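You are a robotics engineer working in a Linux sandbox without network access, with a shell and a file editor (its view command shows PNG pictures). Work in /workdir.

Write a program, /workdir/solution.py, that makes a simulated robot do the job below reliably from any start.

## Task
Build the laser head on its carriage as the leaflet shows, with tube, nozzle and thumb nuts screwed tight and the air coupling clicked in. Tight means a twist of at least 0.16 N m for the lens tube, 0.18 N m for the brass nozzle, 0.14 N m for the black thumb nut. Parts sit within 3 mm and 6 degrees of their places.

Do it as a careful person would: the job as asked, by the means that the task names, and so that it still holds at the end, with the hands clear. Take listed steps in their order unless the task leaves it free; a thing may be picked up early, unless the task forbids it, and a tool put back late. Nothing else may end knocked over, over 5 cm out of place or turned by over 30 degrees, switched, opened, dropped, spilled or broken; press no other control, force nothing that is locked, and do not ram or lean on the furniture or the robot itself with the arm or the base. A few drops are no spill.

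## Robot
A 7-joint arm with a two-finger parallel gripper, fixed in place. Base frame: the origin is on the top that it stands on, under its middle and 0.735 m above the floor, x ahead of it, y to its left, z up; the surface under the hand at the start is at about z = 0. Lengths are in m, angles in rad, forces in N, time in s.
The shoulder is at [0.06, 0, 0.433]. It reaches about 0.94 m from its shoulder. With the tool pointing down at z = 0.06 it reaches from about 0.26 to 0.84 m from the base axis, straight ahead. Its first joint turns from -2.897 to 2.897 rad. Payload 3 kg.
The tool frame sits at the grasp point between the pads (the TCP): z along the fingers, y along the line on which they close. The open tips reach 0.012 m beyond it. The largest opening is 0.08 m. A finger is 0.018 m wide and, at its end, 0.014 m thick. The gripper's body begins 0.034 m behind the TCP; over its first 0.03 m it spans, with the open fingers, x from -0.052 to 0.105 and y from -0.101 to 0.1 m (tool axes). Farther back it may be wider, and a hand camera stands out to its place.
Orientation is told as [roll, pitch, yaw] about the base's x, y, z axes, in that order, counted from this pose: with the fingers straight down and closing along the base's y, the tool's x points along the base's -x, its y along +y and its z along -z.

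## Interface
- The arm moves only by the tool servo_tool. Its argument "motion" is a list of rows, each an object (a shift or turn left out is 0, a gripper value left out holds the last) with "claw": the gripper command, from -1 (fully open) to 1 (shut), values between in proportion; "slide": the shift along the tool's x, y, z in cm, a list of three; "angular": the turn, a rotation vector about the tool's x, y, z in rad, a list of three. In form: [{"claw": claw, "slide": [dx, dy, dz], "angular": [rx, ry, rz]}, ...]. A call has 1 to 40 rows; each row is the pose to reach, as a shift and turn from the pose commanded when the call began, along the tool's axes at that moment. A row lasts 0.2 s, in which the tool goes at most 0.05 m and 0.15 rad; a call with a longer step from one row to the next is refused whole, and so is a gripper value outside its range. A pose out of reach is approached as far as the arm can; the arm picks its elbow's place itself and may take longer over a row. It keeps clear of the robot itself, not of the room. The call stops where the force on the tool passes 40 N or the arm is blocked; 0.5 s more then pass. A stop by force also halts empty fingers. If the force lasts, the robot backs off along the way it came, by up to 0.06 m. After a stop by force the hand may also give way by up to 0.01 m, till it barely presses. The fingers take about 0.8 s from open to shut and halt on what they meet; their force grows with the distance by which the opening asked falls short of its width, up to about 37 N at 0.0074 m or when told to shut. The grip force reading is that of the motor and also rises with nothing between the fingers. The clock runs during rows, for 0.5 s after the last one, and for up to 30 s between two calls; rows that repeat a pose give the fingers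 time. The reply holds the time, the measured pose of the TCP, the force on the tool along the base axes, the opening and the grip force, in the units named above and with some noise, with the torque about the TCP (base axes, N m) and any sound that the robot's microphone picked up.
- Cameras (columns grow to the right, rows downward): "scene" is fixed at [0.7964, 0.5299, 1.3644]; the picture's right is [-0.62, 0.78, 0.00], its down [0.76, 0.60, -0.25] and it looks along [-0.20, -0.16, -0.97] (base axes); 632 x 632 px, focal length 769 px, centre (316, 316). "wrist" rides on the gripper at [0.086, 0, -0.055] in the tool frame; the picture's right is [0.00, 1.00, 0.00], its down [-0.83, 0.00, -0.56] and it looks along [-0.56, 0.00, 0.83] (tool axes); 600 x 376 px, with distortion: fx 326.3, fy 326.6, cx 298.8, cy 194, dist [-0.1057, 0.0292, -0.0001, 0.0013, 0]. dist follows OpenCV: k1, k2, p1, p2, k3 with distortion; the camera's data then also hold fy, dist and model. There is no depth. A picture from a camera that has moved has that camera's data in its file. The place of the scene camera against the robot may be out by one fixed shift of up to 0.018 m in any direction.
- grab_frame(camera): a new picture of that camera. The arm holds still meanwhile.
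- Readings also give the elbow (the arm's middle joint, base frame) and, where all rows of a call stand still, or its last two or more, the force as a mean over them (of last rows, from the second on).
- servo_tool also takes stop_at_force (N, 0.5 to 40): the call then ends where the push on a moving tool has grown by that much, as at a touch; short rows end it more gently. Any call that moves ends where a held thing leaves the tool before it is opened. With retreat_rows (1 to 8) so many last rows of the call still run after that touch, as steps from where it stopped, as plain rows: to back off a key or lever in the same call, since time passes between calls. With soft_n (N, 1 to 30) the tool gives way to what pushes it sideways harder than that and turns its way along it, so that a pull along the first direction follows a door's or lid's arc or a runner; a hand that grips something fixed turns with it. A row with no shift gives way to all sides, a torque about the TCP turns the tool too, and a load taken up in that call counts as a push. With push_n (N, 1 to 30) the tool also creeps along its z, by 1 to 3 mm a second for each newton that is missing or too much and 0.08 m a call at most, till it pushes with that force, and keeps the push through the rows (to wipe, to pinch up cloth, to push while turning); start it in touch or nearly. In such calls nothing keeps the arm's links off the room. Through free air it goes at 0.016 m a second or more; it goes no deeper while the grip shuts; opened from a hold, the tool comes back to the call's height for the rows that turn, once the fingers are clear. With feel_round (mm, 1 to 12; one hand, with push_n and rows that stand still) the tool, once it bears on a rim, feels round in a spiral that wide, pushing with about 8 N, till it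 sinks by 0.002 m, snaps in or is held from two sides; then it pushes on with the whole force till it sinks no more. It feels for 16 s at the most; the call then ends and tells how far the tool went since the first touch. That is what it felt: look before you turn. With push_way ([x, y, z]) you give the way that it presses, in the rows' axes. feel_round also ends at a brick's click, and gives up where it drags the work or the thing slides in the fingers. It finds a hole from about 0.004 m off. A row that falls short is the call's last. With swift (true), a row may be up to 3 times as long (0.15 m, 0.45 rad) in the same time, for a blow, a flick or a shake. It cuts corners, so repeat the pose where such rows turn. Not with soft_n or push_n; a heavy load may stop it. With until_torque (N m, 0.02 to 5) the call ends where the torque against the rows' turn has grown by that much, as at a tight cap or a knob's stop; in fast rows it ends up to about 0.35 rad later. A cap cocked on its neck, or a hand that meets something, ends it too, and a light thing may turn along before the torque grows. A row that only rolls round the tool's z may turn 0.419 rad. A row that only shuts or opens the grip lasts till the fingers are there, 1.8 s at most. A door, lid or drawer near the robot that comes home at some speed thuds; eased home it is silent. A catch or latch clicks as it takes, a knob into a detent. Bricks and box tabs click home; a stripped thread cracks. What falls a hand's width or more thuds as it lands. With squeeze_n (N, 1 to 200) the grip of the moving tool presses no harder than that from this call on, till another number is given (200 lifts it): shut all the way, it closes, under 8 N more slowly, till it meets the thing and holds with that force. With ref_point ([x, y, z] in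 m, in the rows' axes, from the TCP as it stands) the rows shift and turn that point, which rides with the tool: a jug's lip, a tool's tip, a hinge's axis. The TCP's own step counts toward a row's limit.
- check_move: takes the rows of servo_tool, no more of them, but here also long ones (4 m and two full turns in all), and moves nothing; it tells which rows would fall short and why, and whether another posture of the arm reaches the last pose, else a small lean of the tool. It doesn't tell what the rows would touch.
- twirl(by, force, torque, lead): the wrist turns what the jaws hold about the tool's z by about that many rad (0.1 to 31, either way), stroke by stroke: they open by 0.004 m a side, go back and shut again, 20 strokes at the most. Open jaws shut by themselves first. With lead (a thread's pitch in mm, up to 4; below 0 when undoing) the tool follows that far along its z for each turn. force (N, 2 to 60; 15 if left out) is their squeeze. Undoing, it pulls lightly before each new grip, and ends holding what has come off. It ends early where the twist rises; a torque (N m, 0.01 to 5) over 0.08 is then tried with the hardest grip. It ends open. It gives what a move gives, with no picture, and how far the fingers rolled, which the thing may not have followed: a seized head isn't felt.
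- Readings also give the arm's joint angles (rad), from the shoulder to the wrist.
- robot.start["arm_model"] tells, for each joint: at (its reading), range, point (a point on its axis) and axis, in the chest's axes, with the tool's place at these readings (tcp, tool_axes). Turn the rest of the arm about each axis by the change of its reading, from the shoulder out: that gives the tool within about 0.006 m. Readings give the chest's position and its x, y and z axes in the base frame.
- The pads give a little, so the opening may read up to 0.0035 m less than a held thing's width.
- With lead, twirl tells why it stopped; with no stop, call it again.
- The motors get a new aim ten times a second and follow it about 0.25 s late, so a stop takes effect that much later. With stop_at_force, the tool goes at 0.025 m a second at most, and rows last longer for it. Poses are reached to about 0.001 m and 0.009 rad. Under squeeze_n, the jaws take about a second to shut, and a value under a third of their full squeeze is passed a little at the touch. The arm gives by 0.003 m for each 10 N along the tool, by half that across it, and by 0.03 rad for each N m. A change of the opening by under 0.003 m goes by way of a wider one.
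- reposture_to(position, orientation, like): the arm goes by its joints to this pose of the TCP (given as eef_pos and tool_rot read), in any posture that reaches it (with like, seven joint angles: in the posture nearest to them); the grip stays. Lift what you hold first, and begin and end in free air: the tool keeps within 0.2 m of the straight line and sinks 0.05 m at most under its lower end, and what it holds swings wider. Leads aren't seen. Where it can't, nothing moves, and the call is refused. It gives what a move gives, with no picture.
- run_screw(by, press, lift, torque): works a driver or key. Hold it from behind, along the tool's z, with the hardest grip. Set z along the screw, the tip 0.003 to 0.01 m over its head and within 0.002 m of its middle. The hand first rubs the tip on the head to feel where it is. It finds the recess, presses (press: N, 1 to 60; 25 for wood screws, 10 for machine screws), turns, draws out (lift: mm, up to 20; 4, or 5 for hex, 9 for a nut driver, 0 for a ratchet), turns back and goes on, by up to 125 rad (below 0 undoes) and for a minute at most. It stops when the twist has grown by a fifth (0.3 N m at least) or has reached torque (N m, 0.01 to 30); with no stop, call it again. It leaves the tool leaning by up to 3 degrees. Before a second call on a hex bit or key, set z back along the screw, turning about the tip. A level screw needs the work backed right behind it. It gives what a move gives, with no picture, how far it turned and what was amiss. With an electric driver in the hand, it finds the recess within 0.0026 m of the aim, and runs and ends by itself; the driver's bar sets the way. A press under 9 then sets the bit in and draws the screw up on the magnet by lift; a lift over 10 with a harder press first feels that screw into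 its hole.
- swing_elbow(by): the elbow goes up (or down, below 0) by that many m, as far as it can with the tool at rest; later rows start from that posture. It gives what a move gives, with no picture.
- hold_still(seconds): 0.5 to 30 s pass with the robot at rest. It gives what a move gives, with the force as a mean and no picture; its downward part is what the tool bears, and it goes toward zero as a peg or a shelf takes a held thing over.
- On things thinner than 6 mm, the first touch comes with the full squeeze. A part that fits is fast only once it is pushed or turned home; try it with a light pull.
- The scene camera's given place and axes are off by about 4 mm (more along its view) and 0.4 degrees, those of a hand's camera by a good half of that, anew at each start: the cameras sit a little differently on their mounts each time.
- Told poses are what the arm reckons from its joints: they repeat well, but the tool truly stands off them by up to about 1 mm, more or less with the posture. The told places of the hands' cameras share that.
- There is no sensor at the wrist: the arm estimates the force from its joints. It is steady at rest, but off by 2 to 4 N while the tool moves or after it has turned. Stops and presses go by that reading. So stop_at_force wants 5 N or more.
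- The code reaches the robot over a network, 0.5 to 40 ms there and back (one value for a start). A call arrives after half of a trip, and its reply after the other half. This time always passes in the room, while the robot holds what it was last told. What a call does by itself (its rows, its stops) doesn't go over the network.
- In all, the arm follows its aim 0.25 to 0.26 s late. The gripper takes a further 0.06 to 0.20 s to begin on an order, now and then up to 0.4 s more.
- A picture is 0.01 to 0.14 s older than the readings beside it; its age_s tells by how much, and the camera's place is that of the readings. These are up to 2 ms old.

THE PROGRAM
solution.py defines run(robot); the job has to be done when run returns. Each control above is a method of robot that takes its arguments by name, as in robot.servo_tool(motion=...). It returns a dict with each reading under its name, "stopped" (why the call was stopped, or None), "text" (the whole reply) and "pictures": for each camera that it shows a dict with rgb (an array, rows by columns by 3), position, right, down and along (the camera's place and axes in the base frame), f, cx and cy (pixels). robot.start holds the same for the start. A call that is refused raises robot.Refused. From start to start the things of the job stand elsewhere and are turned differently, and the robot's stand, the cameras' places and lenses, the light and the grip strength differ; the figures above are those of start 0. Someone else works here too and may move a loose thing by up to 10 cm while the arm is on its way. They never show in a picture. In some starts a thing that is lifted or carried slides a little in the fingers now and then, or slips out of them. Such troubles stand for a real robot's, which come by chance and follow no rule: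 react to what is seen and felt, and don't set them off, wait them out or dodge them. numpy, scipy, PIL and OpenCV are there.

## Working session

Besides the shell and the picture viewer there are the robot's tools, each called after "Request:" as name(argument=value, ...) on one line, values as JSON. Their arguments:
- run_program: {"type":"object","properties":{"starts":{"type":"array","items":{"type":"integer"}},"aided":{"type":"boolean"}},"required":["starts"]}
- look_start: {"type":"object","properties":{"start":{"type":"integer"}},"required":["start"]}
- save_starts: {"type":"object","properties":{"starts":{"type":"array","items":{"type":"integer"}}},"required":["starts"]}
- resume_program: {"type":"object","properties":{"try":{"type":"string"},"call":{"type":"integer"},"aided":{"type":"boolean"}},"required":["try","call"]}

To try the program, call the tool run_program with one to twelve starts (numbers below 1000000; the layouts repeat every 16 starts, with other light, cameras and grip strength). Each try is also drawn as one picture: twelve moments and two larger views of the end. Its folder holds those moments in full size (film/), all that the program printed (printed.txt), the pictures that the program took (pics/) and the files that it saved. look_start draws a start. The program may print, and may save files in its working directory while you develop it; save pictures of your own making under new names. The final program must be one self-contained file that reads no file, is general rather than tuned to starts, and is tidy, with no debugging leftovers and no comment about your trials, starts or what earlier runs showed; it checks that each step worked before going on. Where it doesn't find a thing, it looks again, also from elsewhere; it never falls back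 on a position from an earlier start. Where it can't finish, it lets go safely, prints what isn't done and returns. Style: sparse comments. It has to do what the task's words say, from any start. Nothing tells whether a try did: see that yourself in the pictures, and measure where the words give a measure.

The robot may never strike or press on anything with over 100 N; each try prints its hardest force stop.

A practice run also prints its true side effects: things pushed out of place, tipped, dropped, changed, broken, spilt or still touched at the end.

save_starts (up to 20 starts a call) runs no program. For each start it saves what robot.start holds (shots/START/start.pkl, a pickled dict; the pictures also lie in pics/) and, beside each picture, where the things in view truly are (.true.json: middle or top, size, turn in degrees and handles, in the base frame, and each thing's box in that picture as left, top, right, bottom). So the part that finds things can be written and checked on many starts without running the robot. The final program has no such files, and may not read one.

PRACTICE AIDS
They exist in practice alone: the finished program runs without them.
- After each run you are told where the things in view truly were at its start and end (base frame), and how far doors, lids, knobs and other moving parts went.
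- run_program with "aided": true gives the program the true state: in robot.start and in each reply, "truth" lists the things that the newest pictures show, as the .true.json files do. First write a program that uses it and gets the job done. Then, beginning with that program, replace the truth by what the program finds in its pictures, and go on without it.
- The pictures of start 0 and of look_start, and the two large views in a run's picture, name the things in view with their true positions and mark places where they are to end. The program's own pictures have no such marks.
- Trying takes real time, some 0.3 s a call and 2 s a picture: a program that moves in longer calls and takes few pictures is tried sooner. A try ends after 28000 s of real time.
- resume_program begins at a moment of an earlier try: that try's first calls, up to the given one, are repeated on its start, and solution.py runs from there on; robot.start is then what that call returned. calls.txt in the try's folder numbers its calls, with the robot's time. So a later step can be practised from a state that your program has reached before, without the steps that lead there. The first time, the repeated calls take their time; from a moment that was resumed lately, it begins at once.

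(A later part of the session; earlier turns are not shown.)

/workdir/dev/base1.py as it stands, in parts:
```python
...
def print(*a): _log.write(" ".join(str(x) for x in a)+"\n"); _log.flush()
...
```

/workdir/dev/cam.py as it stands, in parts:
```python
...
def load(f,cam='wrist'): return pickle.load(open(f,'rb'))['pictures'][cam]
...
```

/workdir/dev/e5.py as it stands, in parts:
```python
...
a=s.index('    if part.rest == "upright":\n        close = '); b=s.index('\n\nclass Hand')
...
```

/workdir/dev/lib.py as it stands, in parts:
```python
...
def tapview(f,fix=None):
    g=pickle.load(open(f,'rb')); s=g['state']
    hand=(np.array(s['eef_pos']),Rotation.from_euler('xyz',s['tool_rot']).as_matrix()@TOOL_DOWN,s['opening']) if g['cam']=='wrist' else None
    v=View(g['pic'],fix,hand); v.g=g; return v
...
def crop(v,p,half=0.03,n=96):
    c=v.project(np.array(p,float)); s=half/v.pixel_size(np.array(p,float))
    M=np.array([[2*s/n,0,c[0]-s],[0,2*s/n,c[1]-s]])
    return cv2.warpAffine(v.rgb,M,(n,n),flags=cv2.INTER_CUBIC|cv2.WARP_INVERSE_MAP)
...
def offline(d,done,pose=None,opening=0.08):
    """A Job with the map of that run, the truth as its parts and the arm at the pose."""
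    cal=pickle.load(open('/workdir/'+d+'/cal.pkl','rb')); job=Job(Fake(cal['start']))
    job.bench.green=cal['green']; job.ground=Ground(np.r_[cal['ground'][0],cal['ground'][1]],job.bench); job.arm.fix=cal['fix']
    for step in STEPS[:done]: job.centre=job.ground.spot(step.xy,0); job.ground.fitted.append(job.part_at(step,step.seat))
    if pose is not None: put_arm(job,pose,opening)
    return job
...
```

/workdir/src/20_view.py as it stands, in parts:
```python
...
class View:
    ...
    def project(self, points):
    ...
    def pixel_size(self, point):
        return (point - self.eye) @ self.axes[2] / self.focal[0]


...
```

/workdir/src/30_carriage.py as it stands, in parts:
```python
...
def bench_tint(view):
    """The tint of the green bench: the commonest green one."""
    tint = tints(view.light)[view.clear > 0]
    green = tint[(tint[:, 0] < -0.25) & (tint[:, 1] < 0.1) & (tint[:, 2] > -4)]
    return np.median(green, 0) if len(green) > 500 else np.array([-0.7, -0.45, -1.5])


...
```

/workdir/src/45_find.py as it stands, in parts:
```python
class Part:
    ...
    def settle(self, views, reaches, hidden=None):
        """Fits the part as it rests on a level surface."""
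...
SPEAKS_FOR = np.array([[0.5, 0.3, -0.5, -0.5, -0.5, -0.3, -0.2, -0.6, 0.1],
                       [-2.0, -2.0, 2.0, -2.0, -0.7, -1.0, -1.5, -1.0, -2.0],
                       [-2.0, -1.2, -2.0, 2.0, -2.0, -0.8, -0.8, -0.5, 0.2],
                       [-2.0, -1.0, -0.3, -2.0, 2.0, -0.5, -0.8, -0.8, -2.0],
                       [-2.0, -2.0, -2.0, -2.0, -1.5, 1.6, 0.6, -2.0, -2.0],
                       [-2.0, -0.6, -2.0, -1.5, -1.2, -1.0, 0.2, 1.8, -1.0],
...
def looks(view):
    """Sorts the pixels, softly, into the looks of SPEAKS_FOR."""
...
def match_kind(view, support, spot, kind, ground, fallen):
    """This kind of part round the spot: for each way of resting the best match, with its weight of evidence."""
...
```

View /workdir/runs/036_start205/film.png

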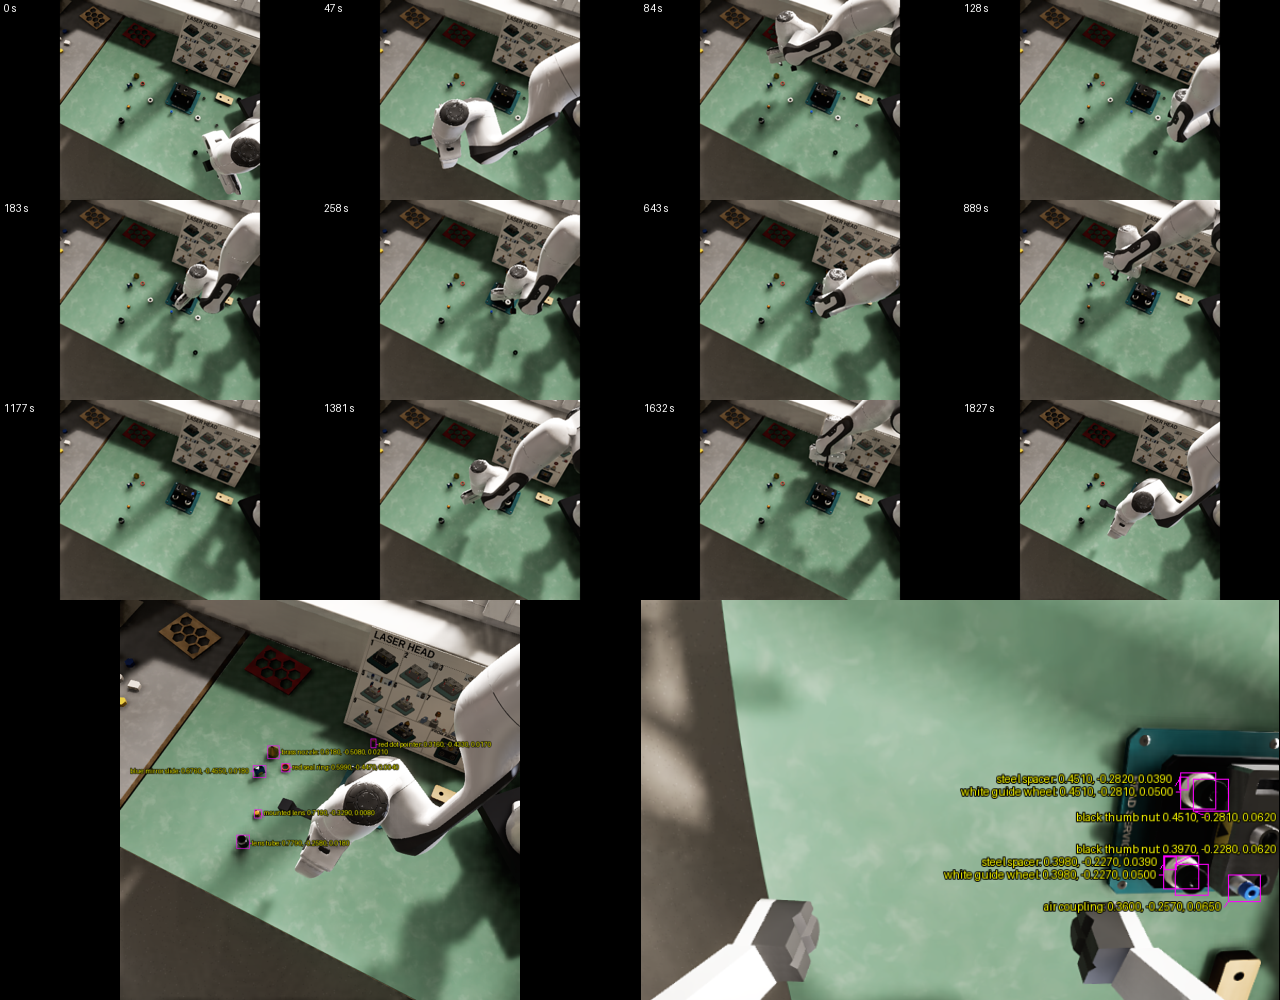

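```bash
cd /workdir; cat src/20_view.py src/45_find.py
```

```text
# ---------------------------------------------------------------- pictures

class View:
    """A picture with its camera; `fix` is the shift and turn that correct the camera's told place."""

    def __init__(self, picture, fix=None, hand=None):
        self.rgb = picture["rgb"]
        self.size = np.array(self.rgb.shape[1::-1])
        self.focal = np.array([picture["f"], picture.get("fy", picture["f"])])
        self.centre = np.array([picture["cx"], picture["cy"]])
        self.dist = np.array(picture.get("dist", np.zeros(5)), float)
        self.told_eye = np.array(picture["position"], float)
        u, _, vt = np.linalg.svd(np.array([picture["right"], picture["down"], picture["along"]], float))
        self.told_axes = u @ vt
        self.light = cv2.GaussianBlur((self.rgb.astype(np.float32) / 255) ** 2.2, (0, 0), 0.6)
        self.correct(np.zeros(6) if fix is None else fix)
        self.clear = np.ones(self.rgb.shape[:2], np.uint8)
        if hand is not None:
            self.mask_fingers(*hand)

    def correct(self, fix):
        self.eye = self.told_eye + fix[:3] @ self.told_axes
        self.axes = turn(fix[3:6]) @ self.told_axes

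    def mask_fingers(self, tcp, axes, opening):
        sections = [(0.0135, 0.0105, 0.0155), (-0.011, 0.0105, 0.0165), (-0.034, 0.012, 0.029)]
        for side in (-1, 1):
            rings = [[[x, side * (opening / 2 + y), z] for x in (-wide, wide) for y in (-0.002, thick)]
                     for z, wide, thick in sections]
            for a, b in zip(rings, rings[1:]):
                hull = cv2.convexHull(self.project(tcp + np.array(a + b) @ axes.T).astype(np.int32))
                cv2.fillConvexPoly(self.clear, hull, 0)

    def project(self, points):
        c = (np.asarray(points, float) - self.eye) @ self.axes.T
        depth = np.maximum(c[..., 2], 1e-3)
        x, y = np.clip(c[..., 0] / depth, -3, 3), np.clip(c[..., 1] / depth, -3, 3)
        k1, k2, p1, p2, k3 = self.dist
        r2 = x * x + y * y
        gain = 1 + r2 * (k1 + r2 * (k2 + r2 * k3))
        u = x * gain + 2 * p1 * x * y + p2 * (r2 + 2 * x * x)
        v = y * gain + 2 * p2 * x * y + p1 * (r2 + 2 * y * y)
        return np.stack([u, v], -1) * self.focal + self.centre

    def shows(self, pixels, border=3):
        inside = ((pixels >= border) & (pixels < self.size - border)).all(-1)
        u, v = np.moveaxis(np.clip(pixels, 0, self.size - 1).astype(int), -1, 0)
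        return inside & (self.clear[v, u] > 0)

    def pixel_size(self, point):
        return (point - self.eye) @ self.axes[2] / self.focal[0]


def sample(image, pixels):
    pixels = pixels.astype(np.float32)
    return cv2.remap(image, pixels[..., 0], pixels[..., 1], cv2.INTER_LINEAR, borderMode=cv2.BORDER_REPLICATE)


def edge_profiles(view, points, tangents, reach):
    """Contrast across projected model edges, from -reach to reach pixels."""
    pixels = view.project(points)
    way = unit(view.project(points + 1e-4 * tangents) - pixels)
    normal = np.c_[-way[:, 1], way[:, 0]]
    steps = np.arange(-reach - 1.0, reach + 1.01, 0.5)
    line = pixels[:, None] + steps[None, :, None] * normal[:, None]
    values = sum(sample(view.light, line + k * way[:, None]) for k in (-1, 0, 1)) / 3
    rise = np.linalg.norm(values[:, 2:] - values[:, :-2], axis=-1)
    return pixels, normal, steps[1:-1], rise, rise / (np.linalg.norm(values[:, 1:-1], axis=-1) + 0.04)


def match_edges(view, points, tangents, reach):
    """For each model point the picture's edge beside it, and how clear that is."""
    pixels, normal, steps, rise, contrast = edge_profiles(view, points, tangents, reach)
    peaks = (rise[:, 1:-1] >= rise[:, :-2]) & (rise[:, 1:-1] > rise[:, 2:])
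    merit = peaks * np.sqrt(contrast[:, 1:-1]) * np.exp(-0.5 * (steps[1:-1] / (0.7 * reach)) ** 2)
    rows, best = np.arange(len(points)), merit.argmax(1) + 1
    a, b, c = (rise[rows, best + k] for k in (-1, 0, 1))
    offset = steps[best] + 0.25 * np.clip((a - c) / np.minimum(a - 2 * b + c, -1e-9), -1, 1)
    weight = np.clip((contrast[rows, best] - 0.025) / 0.09, 0, 1) * (merit.max(1) > 0) * view.shows(pixels)
    return pixels + offset[:, None] * normal, normal, weight


def fit_edges(views, outline, place, start, spread, reaches):
    """Moves a model till its edges lie on those of the views.

    outline(x, view) gives visible edge points and tangents in the model's frame, place(x, view) that frame.
    Returns the parameters and, for each view, the share of the edges that were found.
    """
    start, spread = np.asarray(start, float), np.asarray(spread, float)
    x, shares = start.copy(), [0.0] * len(views)
    for reach in reaches:
        matches = []
        for k, view in enumerate(views):
            origin, axes = place(x, view)
            points, tangents = outline(x, view)
            seen = view.shows(view.project(origin + points @ axes.T))
            if seen.sum() >= 6:
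                found = match_edges(view, origin + points[seen] @ axes.T, tangents[seen] @ axes.T, reach)
                matches.append((k, points[seen]) + found)
        if not matches:
            break

        def misses(y):
            out = []
            for k, points, target, normal, _ in matches:
                origin, axes = place(y, views[k])
                out.append(((views[k].project(origin + points @ axes.T) - target) * normal).sum(1))
            return out

        miss = np.concatenate(misses(x))
        slope = np.stack([np.concatenate(misses(x + d)) - miss for d in np.diag(spread) * 1e-3], 1) * 1e3
        clarity = np.concatenate([m[4] for m in matches])
        step = np.zeros(len(x))
        for scale in (0.6, 0.4, 0.3, 0.3):
            weight = clarity / (1 + ((miss + slope @ step) / max(0.45, scale * reach)) ** 2) ** 2
            normal_matrix = slope.T @ (slope * weight[:, None]) + np.eye(len(x))
            step = -np.linalg.solve(normal_matrix, slope.T @ (weight * miss) + (x - start) / spread)
        x = x + step * spread
        for match, left in zip(matches, misses(x)):
            shares[match[0]] = float(np.mean(match[4] * (np.abs(left) < 0.9)))
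    for view in views:
        place(x, view)
    return x, shares


def level_map(view, image, low, shape, step, z):
    """The image as seen from above on the level z (rows run along y), and where it is known."""
    x, y = np.meshgrid(low[0] + step * np.arange(shape[0]), low[1] + step * np.arange(shape[1]))
    points = np.stack([x, y, np.full_like(x, z)], -1)
    pixels = view.project(points)
    return sample(image, pixels), view.shows(pixels, 1) & ((points - view.eye) @ view.axes[2] > 0.03)


def tints(light):
    """Log ratios red/green and blue/green, and log brightness."""
    logs = np.log(light + 0.003)
    return np.stack([logs[..., 0] - logs[..., 1], logs[..., 2] - logs[..., 1], logs[..., 1]], -1)



class Part:
    """A part at some place; `axes` are those of its shape, `middle` lies half way up it.

    Of a sighting, `likeness` and `share` tell how well colours and edges agree, `ends` how clearly its two ends
    were told apart, `grain` the size of a pixel, and `votes` how well all views back it.
    """

    def __init__(self, kind, middle, axes, rest="upright"):
        self.kind, self.shape, self.middle, self.axes, self.rest = kind, SHAPES[kind], middle, axes, rest
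        self.likeness = self.share = self.votes = self.ends = 0.0
        self.grain = 1.0

    @property
    def foot(self):
        return self.middle - self.axes[:, 2] * self.shape.height / 2

    def moved(self, middle, axes, rest=None):
        part = Part(self.kind, middle, axes, rest or self.rest)
        part.ends = self.ends
        return part

    def solid(self):
        if self.kind == "slide":
            return Box(self.foot, self.axes, (-0.006, -0.015, 0), (0.006, 0.015, self.shape.height))
        return Cylinder(self.foot, self.shape.radius, self.shape.height, self.axes[:, 2])

    def fit(self, views, freedoms, reaches, hidden=None):
        """Moves the part onto its edges; each freedom is a likely shift and turn about its middle."""
        middle, axes, freedoms = self.middle, self.axes, np.array(freedoms, float)

        def place(x, view):
            change = x @ freedoms
            self.middle, self.axes = middle + change[:3], turn(change[3:]) @ axes
            return self.foot, self.axes

        def outline(x, view):
            foot, frame = place(x, view)
            points, tangents = self.shape.outline((view.eye - foot) @ frame)
            shown = ~hidden(foot + points @ frame.T, view.eye) if hidden else slice(None)
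            return points[shown], tangents[shown]

        _, shares = fit_edges(views, outline, place, np.zeros(len(freedoms)), np.ones(len(freedoms)), reaches)
        self.share = float(np.mean([share * min(1, self.shown(view, hidden) / 0.8)
                                    for share, view in zip(shares, views)]))
        return self

    def outline(self, eye, scale=1.0):
        points = self.foot + self.shape.outline((eye - self.foot) @ self.axes)[0] @ self.axes.T
        return self.middle + scale * (points - self.middle)

    def shown(self, view, hidden=None):
        """How much of its outline the view can show."""
        points = self.outline(view.eye)
        return float(np.mean(view.shows(view.project(points)) & (~hidden(points, view.eye) if hidden else True)))

    @property
    def trust(self):
        return self.share + 0.5 * self.likeness - 100 * self.grain

    def follow(self, earlier):
        """Takes over what an earlier sighting of the same thing knew."""
        self.votes = earlier.votes = min(earlier.votes + max(self.votes, 0), 1.5)
        if self.axes[:, 2] @ earlier.axes[:, 2] < 0 and self.ends < earlier.ends + 0.01:
            self.axes = turn_z(np.pi) @ self.axes
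        self.ends = max(self.ends, earlier.ends)

    def settle(self, views, reaches, hidden=None):
        """Fits the part as it rests on a level surface."""
        freedoms = [(0.004, 0, 0, 0, 0, 0), (0, 0.004, 0, 0, 0, 0)]
        if self.kind == "slide" or self.rest == "lying":
            freedoms.append((0, 0, 0, 0, 0, 0.2))
        if self.kind != "slide" and self.rest == "lying":
            freedoms.append((0, 0, 0, *0.03 * unit(np.cross(UP, self.axes[:, 2]))))
        return self.fit(views, freedoms, reaches, hidden)


def resting_poses(kind):
    """The ways in which a part can rest: a name, its axes, the height of its middle, and the yaws that differ."""
    shape, quarter = SHAPES[kind], np.pi / 2
    around = np.radians(np.arange(0, 360, 20))
    standing = around if kind == "slide" else [0.0]
    poses = [("upright", np.eye(3), shape.height / 2, standing)]
    if not shape.symmetric:
        poses.append(("inverted", turn((0, np.pi, 0)), shape.height / 2, standing))
    if kind == "slide":
        poses += [("lying", turn((0, s * quarter, 0)), 0.006, around) for s in (-1, 1)]
        poses += [("lying", turn((s * quarter, 0, 0)), 0.015, around) for s in (-1, 1)]
    else:
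        height = max(r * MM * np.cos(shape.dip) + (z * MM - shape.height / 2) * np.sin(shape.dip)
                     for _, z, _, r, _ in shape.bands)
        poses.append(("lying", turn((0, quarter + shape.dip, 0)), height, around[:9] if shape.symmetric else around))
    return poses


# How much a pixel's look speaks for a material, against its being background.
#                     green shade  red  blue  brass white grey  dark  teal
SPEAKS_FOR = np.array([[0.5, 0.3, -0.5, -0.5, -0.5, -0.3, -0.2, -0.6, 0.1],
                       [-2.0, -2.0, 2.0, -2.0, -0.7, -1.0, -1.5, -1.0, -2.0],
                       [-2.0, -1.2, -2.0, 2.0, -2.0, -0.8, -0.8, -0.5, 0.2],
                       [-2.0, -1.0, -0.3, -2.0, 2.0, -0.5, -0.8, -0.8, -2.0],
                       [-2.0, -2.0, -2.0, -2.0, -1.5, 1.6, 0.6, -2.0, -2.0],
                       [-2.0, -0.6, -2.0, -1.5, -1.2, -1.0, 0.2, 1.8, -1.0],
                       [-0.5, 0.3, -2.0, -1.5, -1.2, 0.8, 1.0, 0.3, -0.5],
                       [-2.0, -1.0, -2.0, 2.0, -2.0, -0.8, -0.6, 0.4, 0.4],
                       [-2.0, -1.0, -2.0, -1.5, -1.2, -0.3, 1.2, 1.6, -1.0]], np.float32)
CUES = [((2,), ("ring", "pointer")), ((3,), ("slide", "coupling")), ((4,), ("pointer", "lens", "nozzle", "slide")),
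        ((5,), ("wheel", "spacer")), ((6, 7), ("nut", "tube", "spacer", "coupling", "wheel"))]


def ramp(value, low, high):
    return np.clip((value - low) / (high - low), 0, 1)


def looks(view):
    """Sorts the pixels, softly, into the looks of SPEAKS_FOR."""
    red, blue, light = np.moveaxis(tints(view.light) - bench_tint(view), -1, 0)
    bench = ((np.hypot(red, blue) < 0.3) & (view.clear > 0)).astype(np.float32)
    light = light - cv2.blur(light * bench, (91, 91)) / (cv2.blur(bench, (91, 91)) + 0.01)
    tests = {2: ramp(red + np.minimum(blue, 0), 0.9, 1.5), 3: ramp(blue, 0.75, 1.15) * ramp(blue - red, 0.3, 0.7),
             4: ramp(red - 2 * blue, 0.7, 1.5) * ramp(-blue, 0.05, 0.35), 8: ramp(blue - red, 0.6, 1.0),
             7: ramp(-light, 1.5, 2.5)}
    neutral = ramp(red + 0.5 * blue, 0.25, 0.55)
    tests.update({5: neutral * ramp(light, -0.1, 0.5), 6: neutral, 1: ramp(-light, 0.3, 0.9), 0: 1.0})
    layers, left = np.zeros(red.shape + (9,), np.float32), view.clear.astype(np.float32)
    for index, test in tests.items():
        layers[..., index] = left * test
        left = left - layers[..., index]
    return layers


def sight_axes(slope):
    """Right, up and toward the eye, for an eye that lies along x at this elevation."""
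    return np.array([[0, 1, 0], [-np.sin(slope), 0, np.cos(slope)], [np.cos(slope), 0, np.sin(slope)]])


@lru_cache(maxsize=30000)
def template(kind, pose, yaw, slope, distance, cell):
    """Masks of the part's materials, and of its surroundings, as the eye sees them."""
    shape, sight = SHAPES[kind], sight_axes(slope)
    axes, size = turn_z(yaw) @ resting_poses(kind)[pose][1], np.hypot(shape.radius, shape.height / 2)
    count = int((1.1 * size + 0.003) / cell) + 1
    steps = np.arange(-count, count + 1) * cell
    plane = steps[None, :, None] * sight[0] + steps[:, None, None] * sight[1]
    ways = unit(plane - distance * sight[2]) @ axes
    labels = shape.trace(plane @ axes + shape.height / 2 * UP, ways, -size, size)
    around = ndimage.binary_dilation(labels > 0, np.ones((3, 3)), max(1, round(0.003 / cell))) & (labels == 0)
    masks = [(0, around)] + [(m, labels == m) for m in np.unique(labels) if m]
    return [(m, mask.astype(np.float32)) for m, mask in masks]


def cue_spots(view, layers):
    """Places where some material stands out, with the kinds of part that have it."""
    def grid(low, high, step):
        x, y = np.meshgrid(np.arange(low[0], high[0], step), np.arange(low[1], high[1], step))
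        points = np.stack([x, y, np.full_like(x, 0.012)], -1)
        pixels = view.project(points)
        return points, pixels, view.shows(pixels) & (view.pixel_size(points) < 0.0021)

    points, _, known = grid((-0.3, -1.0), (1.1, 1.0), 0.02)
    if not known.any():
        return
    points, pixels, known = grid(points[known].min(0) - 0.03, points[known].max(0) + 0.03, 0.002)
    for indices, kinds in CUES:
        level = sample(cv2.GaussianBlur(layers[..., indices].sum(-1), (0, 0), 0.8), pixels) * known
        stands_out = np.maximum(*(cv2.GaussianBlur(level, (0, 0), s) - cv2.GaussianBlur(level, (0, 0), 3 * s)
                                  for s in (1.6, 4.0)))
        peaks = (stands_out > 0.13) & (stands_out >= cv2.dilate(stands_out, np.ones((9, 9)))) & known
        for point in points[peaks][np.argsort(-stands_out[peaks])]:
            yield point, kinds


def match_kind(view, support, spot, kind, ground, fallen):
    """This kind of part round the spot: for each way of resting the best match, with its weight of evidence."""
    shape, to_eye = SHAPES[kind], view.eye - spot
    azimuth, distance = bearing(to_eye), np.linalg.norm(to_eye)
    slope = round(np.arcsin(to_eye[2] / distance) / 0.08) * 0.08
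    sight = sight_axes(slope) @ turn_z(azimuth).T
    size = np.hypot(shape.radius, shape.height / 2)
    cell = round(max(size / 13, 0.7 * view.pixel_size(spot)) / 0.0002) * 0.0002
    steps = np.arange(-int((2 * size + 0.005) / cell), int((2 * size + 0.005) / cell) + 1) * cell
    plane = spot + steps[None, :, None] * sight[0] + steps[:, None, None] * sight[1]
    pixels = view.project(plane)
    shown = view.shows(pixels, 0) & ~ground.hidden(plane + 0.012 * sight[2], view.eye)
    windows = [sample(layer, pixels) * shown.astype(np.float32) for layer in support]
    best, tried = {}, []
    for pose, (rest, axes, height, yaws) in enumerate(resting_poses(kind)):
        for yaw in yaws if fallen or rest != "lying" else ():
            masks = template(kind, pose, yaw, slope, 1.3 ** round(np.log(distance) / np.log(1.3)), cell)
            score = sum(cv2.matchTemplate(windows[m], mask, cv2.TM_CCORR) for m, mask in masks)
            _, top, _, (u, v) = cv2.minMaxLoc(score)
            tried.append((top * cell ** 2, turn_z(azimuth + yaw) @ axes[:, 2]))
            if top * cell ** 2 > best.get(rest, (0,))[0]:
                half = len(masks[0][1]) // 2
                middle = ground.land(view.eye, plane[v + half, u + half] - view.eye, height)
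                part = Part(kind, middle, turn_z(azimuth + yaw) @ axes, rest)
                part.likeness = top / sum(mask.sum() * SPEAKS_FOR[m].max() for m, mask in masks)
                best[rest] = (top * cell ** 2, part)
    for weight, part in best.values():
        part.ends = 1 - max((other for other, axis in tried if axis @ part.axes[:, 2] < -0.5), default=0) / weight
    return [match for match in best.values() if match[0] > 0.75 * max(other[0] for other in best.values())]


def odds(part, eye, expected):
    """How likely this way of resting is. From straight above, a thumb nut is taken to rest as it did before."""
    if part.kind == "nut" and unit(eye - part.middle)[2] > 0.9:
        if any((old.kind, old.rest) == (part.kind, part.rest) and collide(part, old) for old in expected):
            return 1.4
    return 1.0 if part.rest == "upright" else 0.88


def find_parts(view, ground, fallen=False, expected=()):
    """The parts that the view shows, each with how well its colours and edges agree."""
    layers = looks(view)
    support = [np.ascontiguousarray(layer) for layer in np.moveaxis(layers @ SPEAKS_FOR.T, -1, 0)]
    spots = [(part.middle, [part.kind]) for part in expected if view.shows(view.project(part.middle))]
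    spots += [(ground.land(view.eye, spot - view.eye, 0.012), kinds) for spot, kinds in cue_spots(view, layers)]
    matches, tried = [], []
    for spot, kinds in spots:
        if not ground.may_hold(spot, fallen) or ground.hidden(spot + 0.004 * UP, view.eye):
            continue
        for kind in kinds:
            if any(other == kind and apart(spot, place) < 0.6 * SHAPES[kind].radius for other, place in tried):
                continue
            tried.append((kind, spot))
            for weight, part in match_kind(view, support, spot, kind, ground, fallen):
                if part.likeness > 0.2 and ground.may_hold(part.middle, fallen):
                    part.grain = view.pixel_size(part.middle)
                    if part.settle([view], (4, 3, 2, 2) if part.grain < MM else (2, 2), ground.hidden).trust > 0.5:
                        matches.append((weight * part.share * odds(part, view.eye, expected), part))
    parts = []
    for _, part in sorted(matches, key=lambda match: -match[0]):
        if not any(overlap(part, other, view.eye) for other in parts):
            parts.append(part)
            if part.kind == "pointer" and part.rest != "lying" and part.grain < MM:
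                read_dot(part, view, layers)
    return parts


def read_dot(pointer, view, layers):
    """Tells by the red dot which way up a standing pointer is."""
    pixels = view.project(circle(pointer.middle + pointer.shape.height / 2 * UP, 0.0015, 8)[0])
    if view.shows(pixels).all():
        red = np.median(sample(layers[..., 2].copy(), pixels[None])) > 0.4
        pointer.rest, pointer.axes = resting_poses("pointer")[0 if red else 1][:2]


def overlap(part, other, eye):
    """Whether the part, seen from the eye, is only a piece of the other."""
    line = part.middle + np.outer(np.arange(-0.04, 0.04, 0.002), unit(part.middle - eye))
    return other.solid().distance(line).min() < 0.001 or collide(part, other)


def collide(part, other):
    return other.solid().distance(part.middle) < 0.6 * min(part.shape.radius, part.shape.height / 2)
```

```bash
cd /workdir/dev; cat > t41.py <<'E'
from lib import *
job=offline('runs/036_start205',7)
ims=[]
for n in (222,225):
    v=tapview('/workdir/runs/036_start205/g%04d.pkl'%n,job.arm.fix)
    c=crop(v,(0.316,-0.433,0.017),0.04,376)
    ims.append(np.hstack([v.rgb,c,np.clip(c*3.0,0,255).astype(np.uint8)]))
cv2.imwrite('../v/a.png',np.vstack(ims)[...,::-1])
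E
PYTHONPATH=. python t41.py
```

```text
Traceback (most recent call last):
  File "/workdir/dev/t41.py", line 1, in <module>
    from lib import *
  File "/workdir/dev/lib.py", line 2, in <module>
    for f in sorted(glob.glob('/workdir/src/[0-9]*.py')): exec(compile(open(f).read(),f,'exec'))
                                                          ~~~~^^^^^^^^^^^^^^^^^^^^^^^^^^^^^^^^^^
  File "/workdir/src/10_base.py", line 7, in <module>
    import cv2
ModuleNotFoundError: No module named 'cv2'
```

View /workdir/v/a.png

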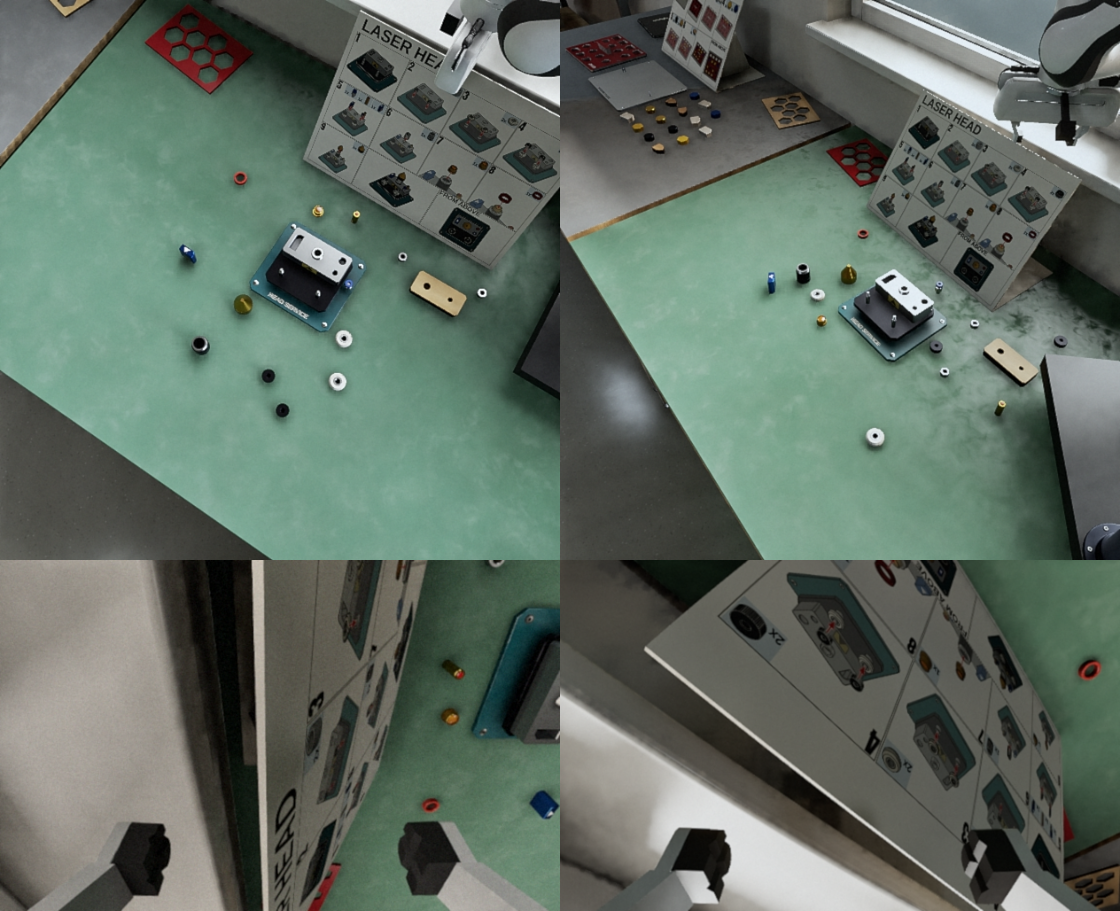

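```bash
cd /workdir/dev; echo $PYTHONPATH; python t41.py
```

```text
(no output)
```

View /workdir/v/a.png

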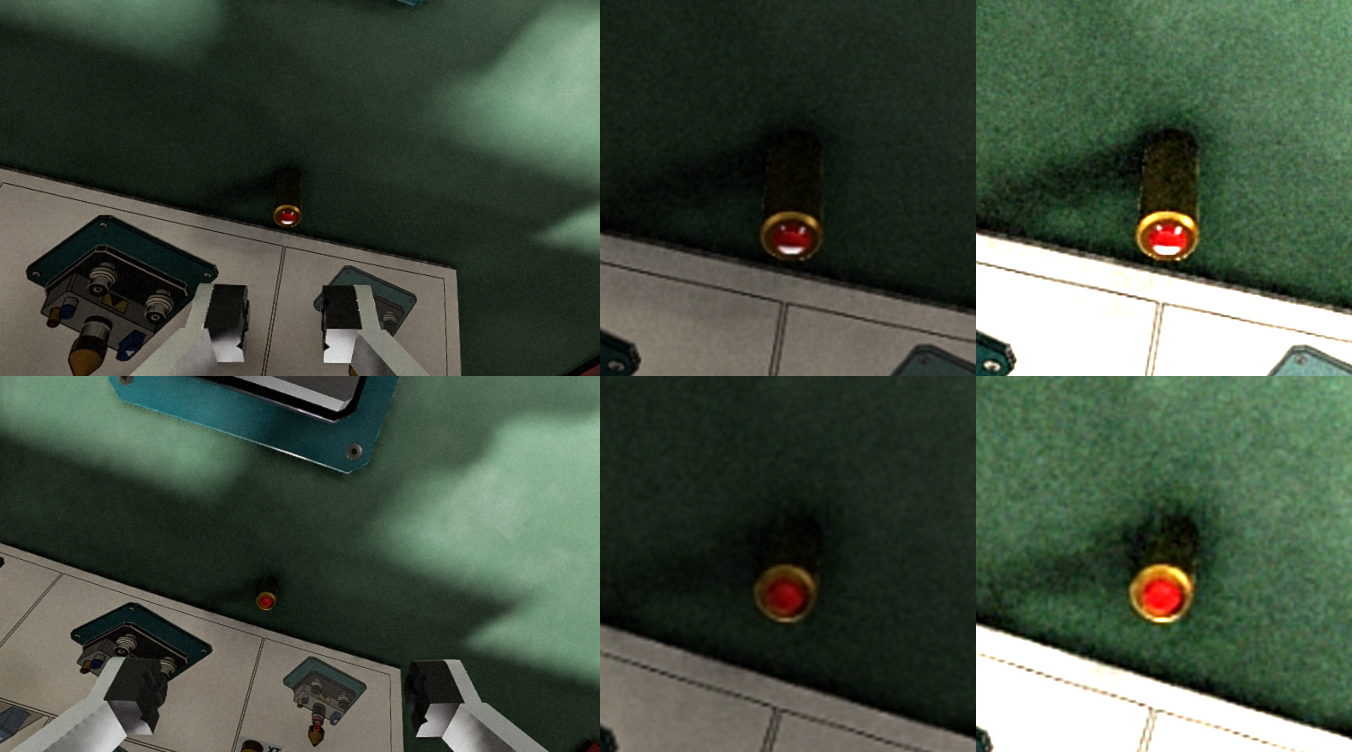

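```bash
cd /workdir/dev; cat ../src/30_carriage.py | sed -n 1,60p; grep -l "find_parts" t*.py; ls ../runs | wc -l; ls ../runs/*/cal.pkl | wc -l; ls ../runs/*/g*.pkl | wc -l; nproc
```

```text
# ---------------------------------------------------------------- the carriage
# Its frame: origin on the bench under its middle, x to the right and y to the back as the leaflet draws it.

BASE = octagon(0.085, -0.0795, 0.0795, 0.0095, 0.008)
PLATE = octagon(0.064, -0.056, 0.058, 0.009, 0.0335)
BLOCK = octagon(0.058, 0.0, 0.052, 0.003, 0.060)
STUDS = [(-0.038, -0.034), (0.038, -0.034)]
SLOT, BOSS, POINTER_HOLE, AIR_HOLE = (-0.044, 0.026), (0.0, 0.026), (0.044, 0.039), (0.044, 0.013)
STUD_TOP = 0.066
CAMERA_SPREAD = np.array([0.003, 0.003, 0.004, 0.004, 0.004, 0.004])


def carriage_outline(eye):
    """The bare carriage's edges that show from the eye."""
    pieces = []
    for corners, only_far in ((BASE, True), (PLATE, True), (BLOCK, False)):
        points, tangents = along_edges(corners, 0.004)
        far = ((eye - points) * np.cross(tangents, UP)).sum(1) < 0
        pieces.append((points[far | (not only_far)], tangents[far | (not only_far)]))
    pieces += [circle((a * 0.074, b * 0.066, 0.0083), 0.005, 16) for a in (-1, 1) for b in (-1, 1)]
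    pieces.append(circle((*BOSS, 0.068), 0.007, 24))
    points, tangents = (np.vstack(z) for z in zip(*pieces))
    hidden = behind_box(points, eye, (-0.059, -0.001, 0.034), (0.059, 0.053, 0.0595)) & (points[:, 2] < 0.05)
    hidden |= behind_box(points, eye, (-0.066, -0.058, 0.02), (0.066, 0.06, 0.034)) & (points[:, 2] < 0.02)
    return points[~hidden], tangents[~hidden]


def fit_carriage(views, pose, spread, reaches, fix=None, fix_spread=None):
    """Refines the carriage's pose (x, y, z, yaw) and, with fix_spread, the camera's correction as well."""
    def place(x, view):
        if fix_spread is not None:
            view.correct(x[4:])
        return x[:3], turn_z(x[3])

    def outline(x, view):
        return carriage_outline((view.eye - x[:3]) @ turn_z(x[3]))

    if fix_spread is not None:
        pose, spread = np.r_[pose, fix], np.r_[spread, fix_spread]
    return fit_edges(views, outline, place, pose, spread, reaches)


def lock_on_carriage(view, pose, steps):
    """The carriage's pose as this view alone has it, sought so many steps to each side of the given one."""
    shifts = sorted(np.ndindex(2 * steps + 1, 2 * steps + 1), key=lambda s: np.hypot(s[0] - steps, s[1] - steps))
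    best = (pose, 0.0)
    for shift in shifts:
        start = pose + np.r_[0.007 * (np.array(shift) - steps), 0, 0]
        found, (share,) = fit_carriage([view], start, (0.01, 0.01, 0.005, 0.03), (8, 5, 3, 3, 2, 2))
        best = max(best, (found, share), key=lambda fit: fit[1])
        if share > 0.8:
            break
    return best


def reconcile(views, sightings, pose, fix):
    """The carriage's pose and the camera's correction that agree with the corners as each view shows them."""
    def misses(x):
        for view in views:
t13.py
t38.py
t8.py
99
71
3422
2
```

```bash
cd /workdir/dev; cat > t42.py <<'E'
from lib import *
job=offline('runs/036_start205',7)
ims=[]
for n in (222,225):
    v=tapview('/workdir/runs/036_start205/g%04d.pkl'%n,job.arm.fix)
    layers=looks(v); support=[np.ascontiguousarray(l) for l in np.moveaxis(layers@SPEAKS_FOR.T,-1,0)]
    spot=np.array((0.316,-0.433,0.017))
    for w,p in match_kind(v,support,spot,'pointer',job.ground,False):
        p.grain=v.pixel_size(p.middle); l=p.likeness; m=p.middle.copy(); p.settle([v],(4,3,2,2),job.ground.hidden)
        print(n,p.rest,l,m,p.middle,p.share,p.trust)
    u,w=v.project(spot).astype(int); print(v.light[w,u],v.light[w,u+20],bench_tint(v))
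    cols=np.array([[0,200,0],[0,90,0],[255,0,0],[0,0,255],[230,180,0],[255,255,255],[128,128,128],[20,20,20],[0,150,150]],np.float32)
    ims.append(np.hstack([v.rgb,(layers@cols).astype(np.uint8)]))
cv2.imwrite('../v/a.png',np.vstack(ims)[...,::-1])
E
python t42.py
```

```text
222 upright 0.027208498 [ 0.3172 -0.4338  0.017 ] [ 0.3171 -0.4335  0.017 ] 0.48638561367988586 0.45327544794417207
[0.0008 0.0006 0.    ] [0.002  0.0055 0.0021] [-0.6131 -0.5568 -3.298 ]
225 upright 0.31392148 [ 0.316  -0.4351  0.017 ] [ 0.3155 -0.4348  0.017 ] 0.38864022493362427 0.4785996234300467
[0.0141 0.0073 0.0009] [0.0028 0.0074 0.0031] [-0.6037 -0.4992 -2.1382]
```

View /workdir/v/a.png

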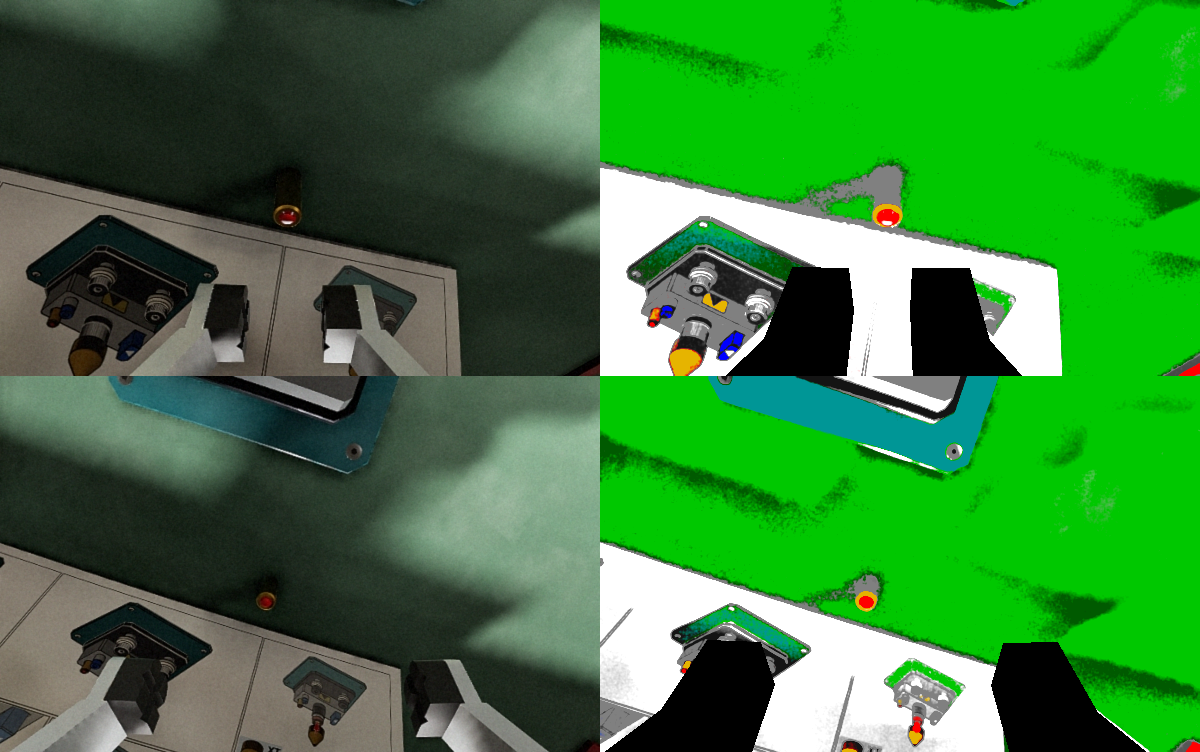

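```bash
cd /workdir/dev; sed -n 60,132p ../src/30_carriage.py; cat t38.py | cut -c1-220; python - <<'E'
import glob,pickle,collections
c=collections.Counter()
for d in sorted(glob.glob('/workdir/runs/*/cal.pkl')):
    d=d[:-8]; fs=sorted(glob.glob(d+'/g*.pkl'))
    g=pickle.load(open(fs[0],'rb')) if fs else {}
    print(d[14:],len(fs),'T' if g.get('truth') else '-',end='; ')
E
```

```text
        for view in views:
            view.correct(x[4:])
        off = [view.project(carriage_corners(x)) - seen for view, seen in zip(views, sightings)]
        return np.r_[np.ravel(off), x[4:] / CAMERA_SPREAD, x[2] / 0.0001]

    x = optimize.least_squares(misses, np.r_[pose, fix], x_scale=0.001).x
    misses(x)
    return x[:4], x[4:]


def carriage_corners(pose):
    return pose[:3] + np.vstack([BASE, BLOCK])[::2] @ turn_z(pose[3]).T


def bench_tint(view):
    """The tint of the green bench: the commonest green one."""
    tint = tints(view.light)[view.clear > 0]
    green = tint[(tint[:, 0] < -0.25) & (tint[:, 1] < 0.1) & (tint[:, 2] > -4)]
    return np.median(green, 0) if len(green) > 500 else np.array([-0.7, -0.45, -1.5])


def guess_carriage(view):
    """The carriage's pose from one wide view and the share of its edges found there."""
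    step, low, shape, half = 0.004, (-0.3, -0.9), (330, 450), 32
    tint = tints(cv2.GaussianBlur(view.light, (0, 0), 0.8)) - bench_tint(view)
    teal = np.clip((tint[..., 1] - 0.12) / 0.3, 0, 1) * np.clip((tint[..., 1] - tint[..., 0] - 0.15) / 0.4, 0, 1)
    green = np.clip(1.5 - np.hypot(tint[..., 0] / 0.45, tint[..., 1] / 0.22), 0, 1)
    maps = []
    for image in (teal, green):
        level, known = level_map(view, image.astype(np.float32), low, shape, step, 0.008)
        maps.append(level * known)
    blob = cv2.blur(maps[0], (45, 45)) * np.minimum(cv2.blur(maps[1], (75, 75)), 0.3)
    guesses = []
    for row, column in peaks_of(blob, 3, 30):
        centre = np.array([low[0] + column * step, low[1] + row * step, 0.0])
        windows = [cv2.getRectSubPix(m, (2 * half + 41, 2 * half + 41), (float(column), float(row))) for m in maps]
        for yaw in np.radians(np.arange(0, 360, 5)):
            def drawn(*outlines):
                points = np.vstack(outlines) @ turn_z(yaw).T
                eye = view.eye - centre
                points = eye + (points - eye) * ((0.008 - eye[2]) / (points[:, 2] - eye[2]))[:, None]
                mask = np.zeros((2 * half + 1, 2 * half + 1), np.float32)
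                hull = cv2.convexHull(np.round((points[:, :2] / step + half) * 16).astype(np.int32))
                return cv2.fillConvexPoly(mask, hull, 1.0, shift=4)

            base, around = drawn(BASE), drawn(BASE * (1.18, 1.18, 1))
            body = np.maximum(drawn(PLATE, PLATE * (1, 1, 0.7)), drawn(BLOCK, BLOCK * (1, 1, 0.55)))
            rim, outside = base * (1 - body), around * (1 - base) * (1 - body)
            weights = (rim / rim.sum() - 0.5 * body / body.sum() - 0.5 * outside / outside.sum(),
                       0.5 * outside / outside.sum() - 0.5 * body / body.sum() - 0.2 * rim / rim.sum())
            score = sum(cv2.matchTemplate(w, t, cv2.TM_CCORR) for w, t in zip(windows, weights))
            _, best, _, (du, dv) = cv2.minMaxLoc(score)
            guesses.append((best, centre[0] + (du - 20) * step, centre[1] + (dv - 20) * step, 0.0, yaw))
    tried, results = [], []
    for _, *pose in sorted(guesses, reverse=True):
        if len(tried) < 8 and all(apart(pose, t) > 0.04 or abs(wrap(pose[3] - t[3])) > 0.3 for t in tried):
            tried.append(pose)
            pose, (share,) = fit_carriage([view], pose, (0.01, 0.01, 0.004, 0.1), (5, 4, 3, 2, 2))
            results.append((share, pose))
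    share, pose = max(results, key=lambda r: r[0], default=(0.0, None))
    return pose, share


def peaks_of(image, count, radius):
    image, found = image.copy(), []
    for _ in range(count):
        row, column = np.unravel_index(image.argmax(), image.shape)
        if image[row, column] <= 0:
            break
        found.append((row, column))
        image[max(row - radius, 0):row + radius, max(column - radius, 0):column + radius] = 0
    return found

from lib import *
for k in SHAPES: print(k,[round(p[2]*1000,1) for p in resting_poses(k)],end='; ')
print()
job=offline('runs/027_start54',12); job.fallen=True
crops=[]
for f in sorted(glob.glob('/workdir/runs/027_start54/g*.pkl')):
    n=int(f[-8:-4])
    if not 615<n<700: continue
    v=tapview(f,job.arm.fix); c=np.array([0.56,0.185,0.013])
    if not v.shows(v.project(c)): continue
    ps=[p for p in find_parts(v,job.ground,True) if apart(p.middle,c)<0.03]
    print(n,[(p.kind,p.rest,round(float(p.trust),2),((p.middle-c)*1000).round(1).tolist(),round(np.degrees(bearing(p.axes[:,2])))) for p in ps])
    crops.append(crop(v,c,0.05,200))
    if ps and ps[0].kind=='nozzle': part=ps[0]; st=v.g['state']
    if len(crops)==10: break
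cv2.imwrite('../v/a.png',np.vstack([np.hstack(crops[:5]),np.hstack(crops[5:10])])[...,::-1])
job.arm.state=dict(job.arm.state,**st); job.arm.resync(); part.votes=1; job.sightings=[part]
print([(len(p),round(p[0].tilt,2),t) for p,t in grip_choices(part)])
g=job.choose_grip(part); print(g and (g.pose.p,g.pose.tilt,g.then,g.opening))
010_start10 21 T; 010_start12 20 T; 011_start0 21 T; 011_start1 21 T; 011_start11 21 T; 011_start13 21 T; 011_start18 20 T; 011_start3 8 T; 011_start5 20 T; 011_start6 21 T; 011_start7 21 T; 011_start8 21 T; 011_start9 8 T; 012_start2 37 T; 012_start5 46 T; 012_start6 50 T; 013_start6 10 T; 015_start0 37 T; 015_start10 42 T; 015_start12 19 T; 015_start2 53 T; 016_start12 17 T; 016_start17 42 T; 016_start19 104 T; 016_start2 21 T; 016_start20 40 T; 016_start23 37 T; 016_start24 35 T; 016_start25 10 T; 016_start27 25 T; 016_start29 38 T; 016_start30 39 T; 016_start31 17 T; 021_start12 107 T; 021_start19 40 T; 021_start2 36 T; 021_start21 79 T; 021_start22 39 T; 021_start25 43 T; 021_start27 41 T; 021_start31 114 T; 022_start12 20 T; 022_start31 36 T; 022_start37 31 T; 022_start41 11 T; 023_start28 39 T; 023_start57 227 T; 024_start12 43 T; 024_start41 46 T; 024_start57 41 T; 025_start53 117 T; 025_start54 124 T; 027_start53 73 T; 027_start54 354 T; 028_start48 31 T; 029_start49 34 T; 029_start50 38 T; 029_start51 38 T; 029_start52 35 T; 029_start55 36 T; 029_start56 34 T; 029_start58 41 T; 029_start64 43 T; 036_start113 38 T; 036_start130 43 T; 036_start205 154 T; 036_start210 35 T; 036_start244 37 T; 036_start256 45 T; 036_start261 33 T; 036_start63 37 T; 
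```

```bash
cd /workdir/dev; cat > evv.py <<'E'
from lib import *
res=pickle.load(open('/workdir/v/'+sys.argv[1]+'.pkl','rb'))
sel=[r for r in res if eval(sys.argv[2])][:int(sys.argv[3]) if len(sys.argv)>3 else 40]
crops=[]
for r in sel:
    d=r[1].split('/')[0]; cal=pickle.load(open('/workdir/runs/'+d+'/cal.pkl','rb'))
    v=tapview('/workdir/runs/'+r[1],cal['fix']); c=crop(v,r[9],0.035,150).copy()
    cv2.putText(c,f'{d[9:]}#{r[1][-7:-4]} {r[0]}',(2,11),0,0.4,(255,255,0)); cv2.putText(c,f'{r[2][:11]} {r[5]:.2f}',(2,145),0,0.4,(255,255,0))
    crops.append(c)
while len(crops)%8: crops.append(crops[0]*0)
cv2.imwrite('../v/a.png',np.vstack([np.hstack(crops[i:i+8]) for i in range(0,len(crops),8)])[...,::-1])
E
python evv.py base "(r[0]=='T' and r[3]<0.00058 and r[5]<0.67) or (r[0]=='F' and r[5]>0.8)" 48
```

```text
(no output)
```

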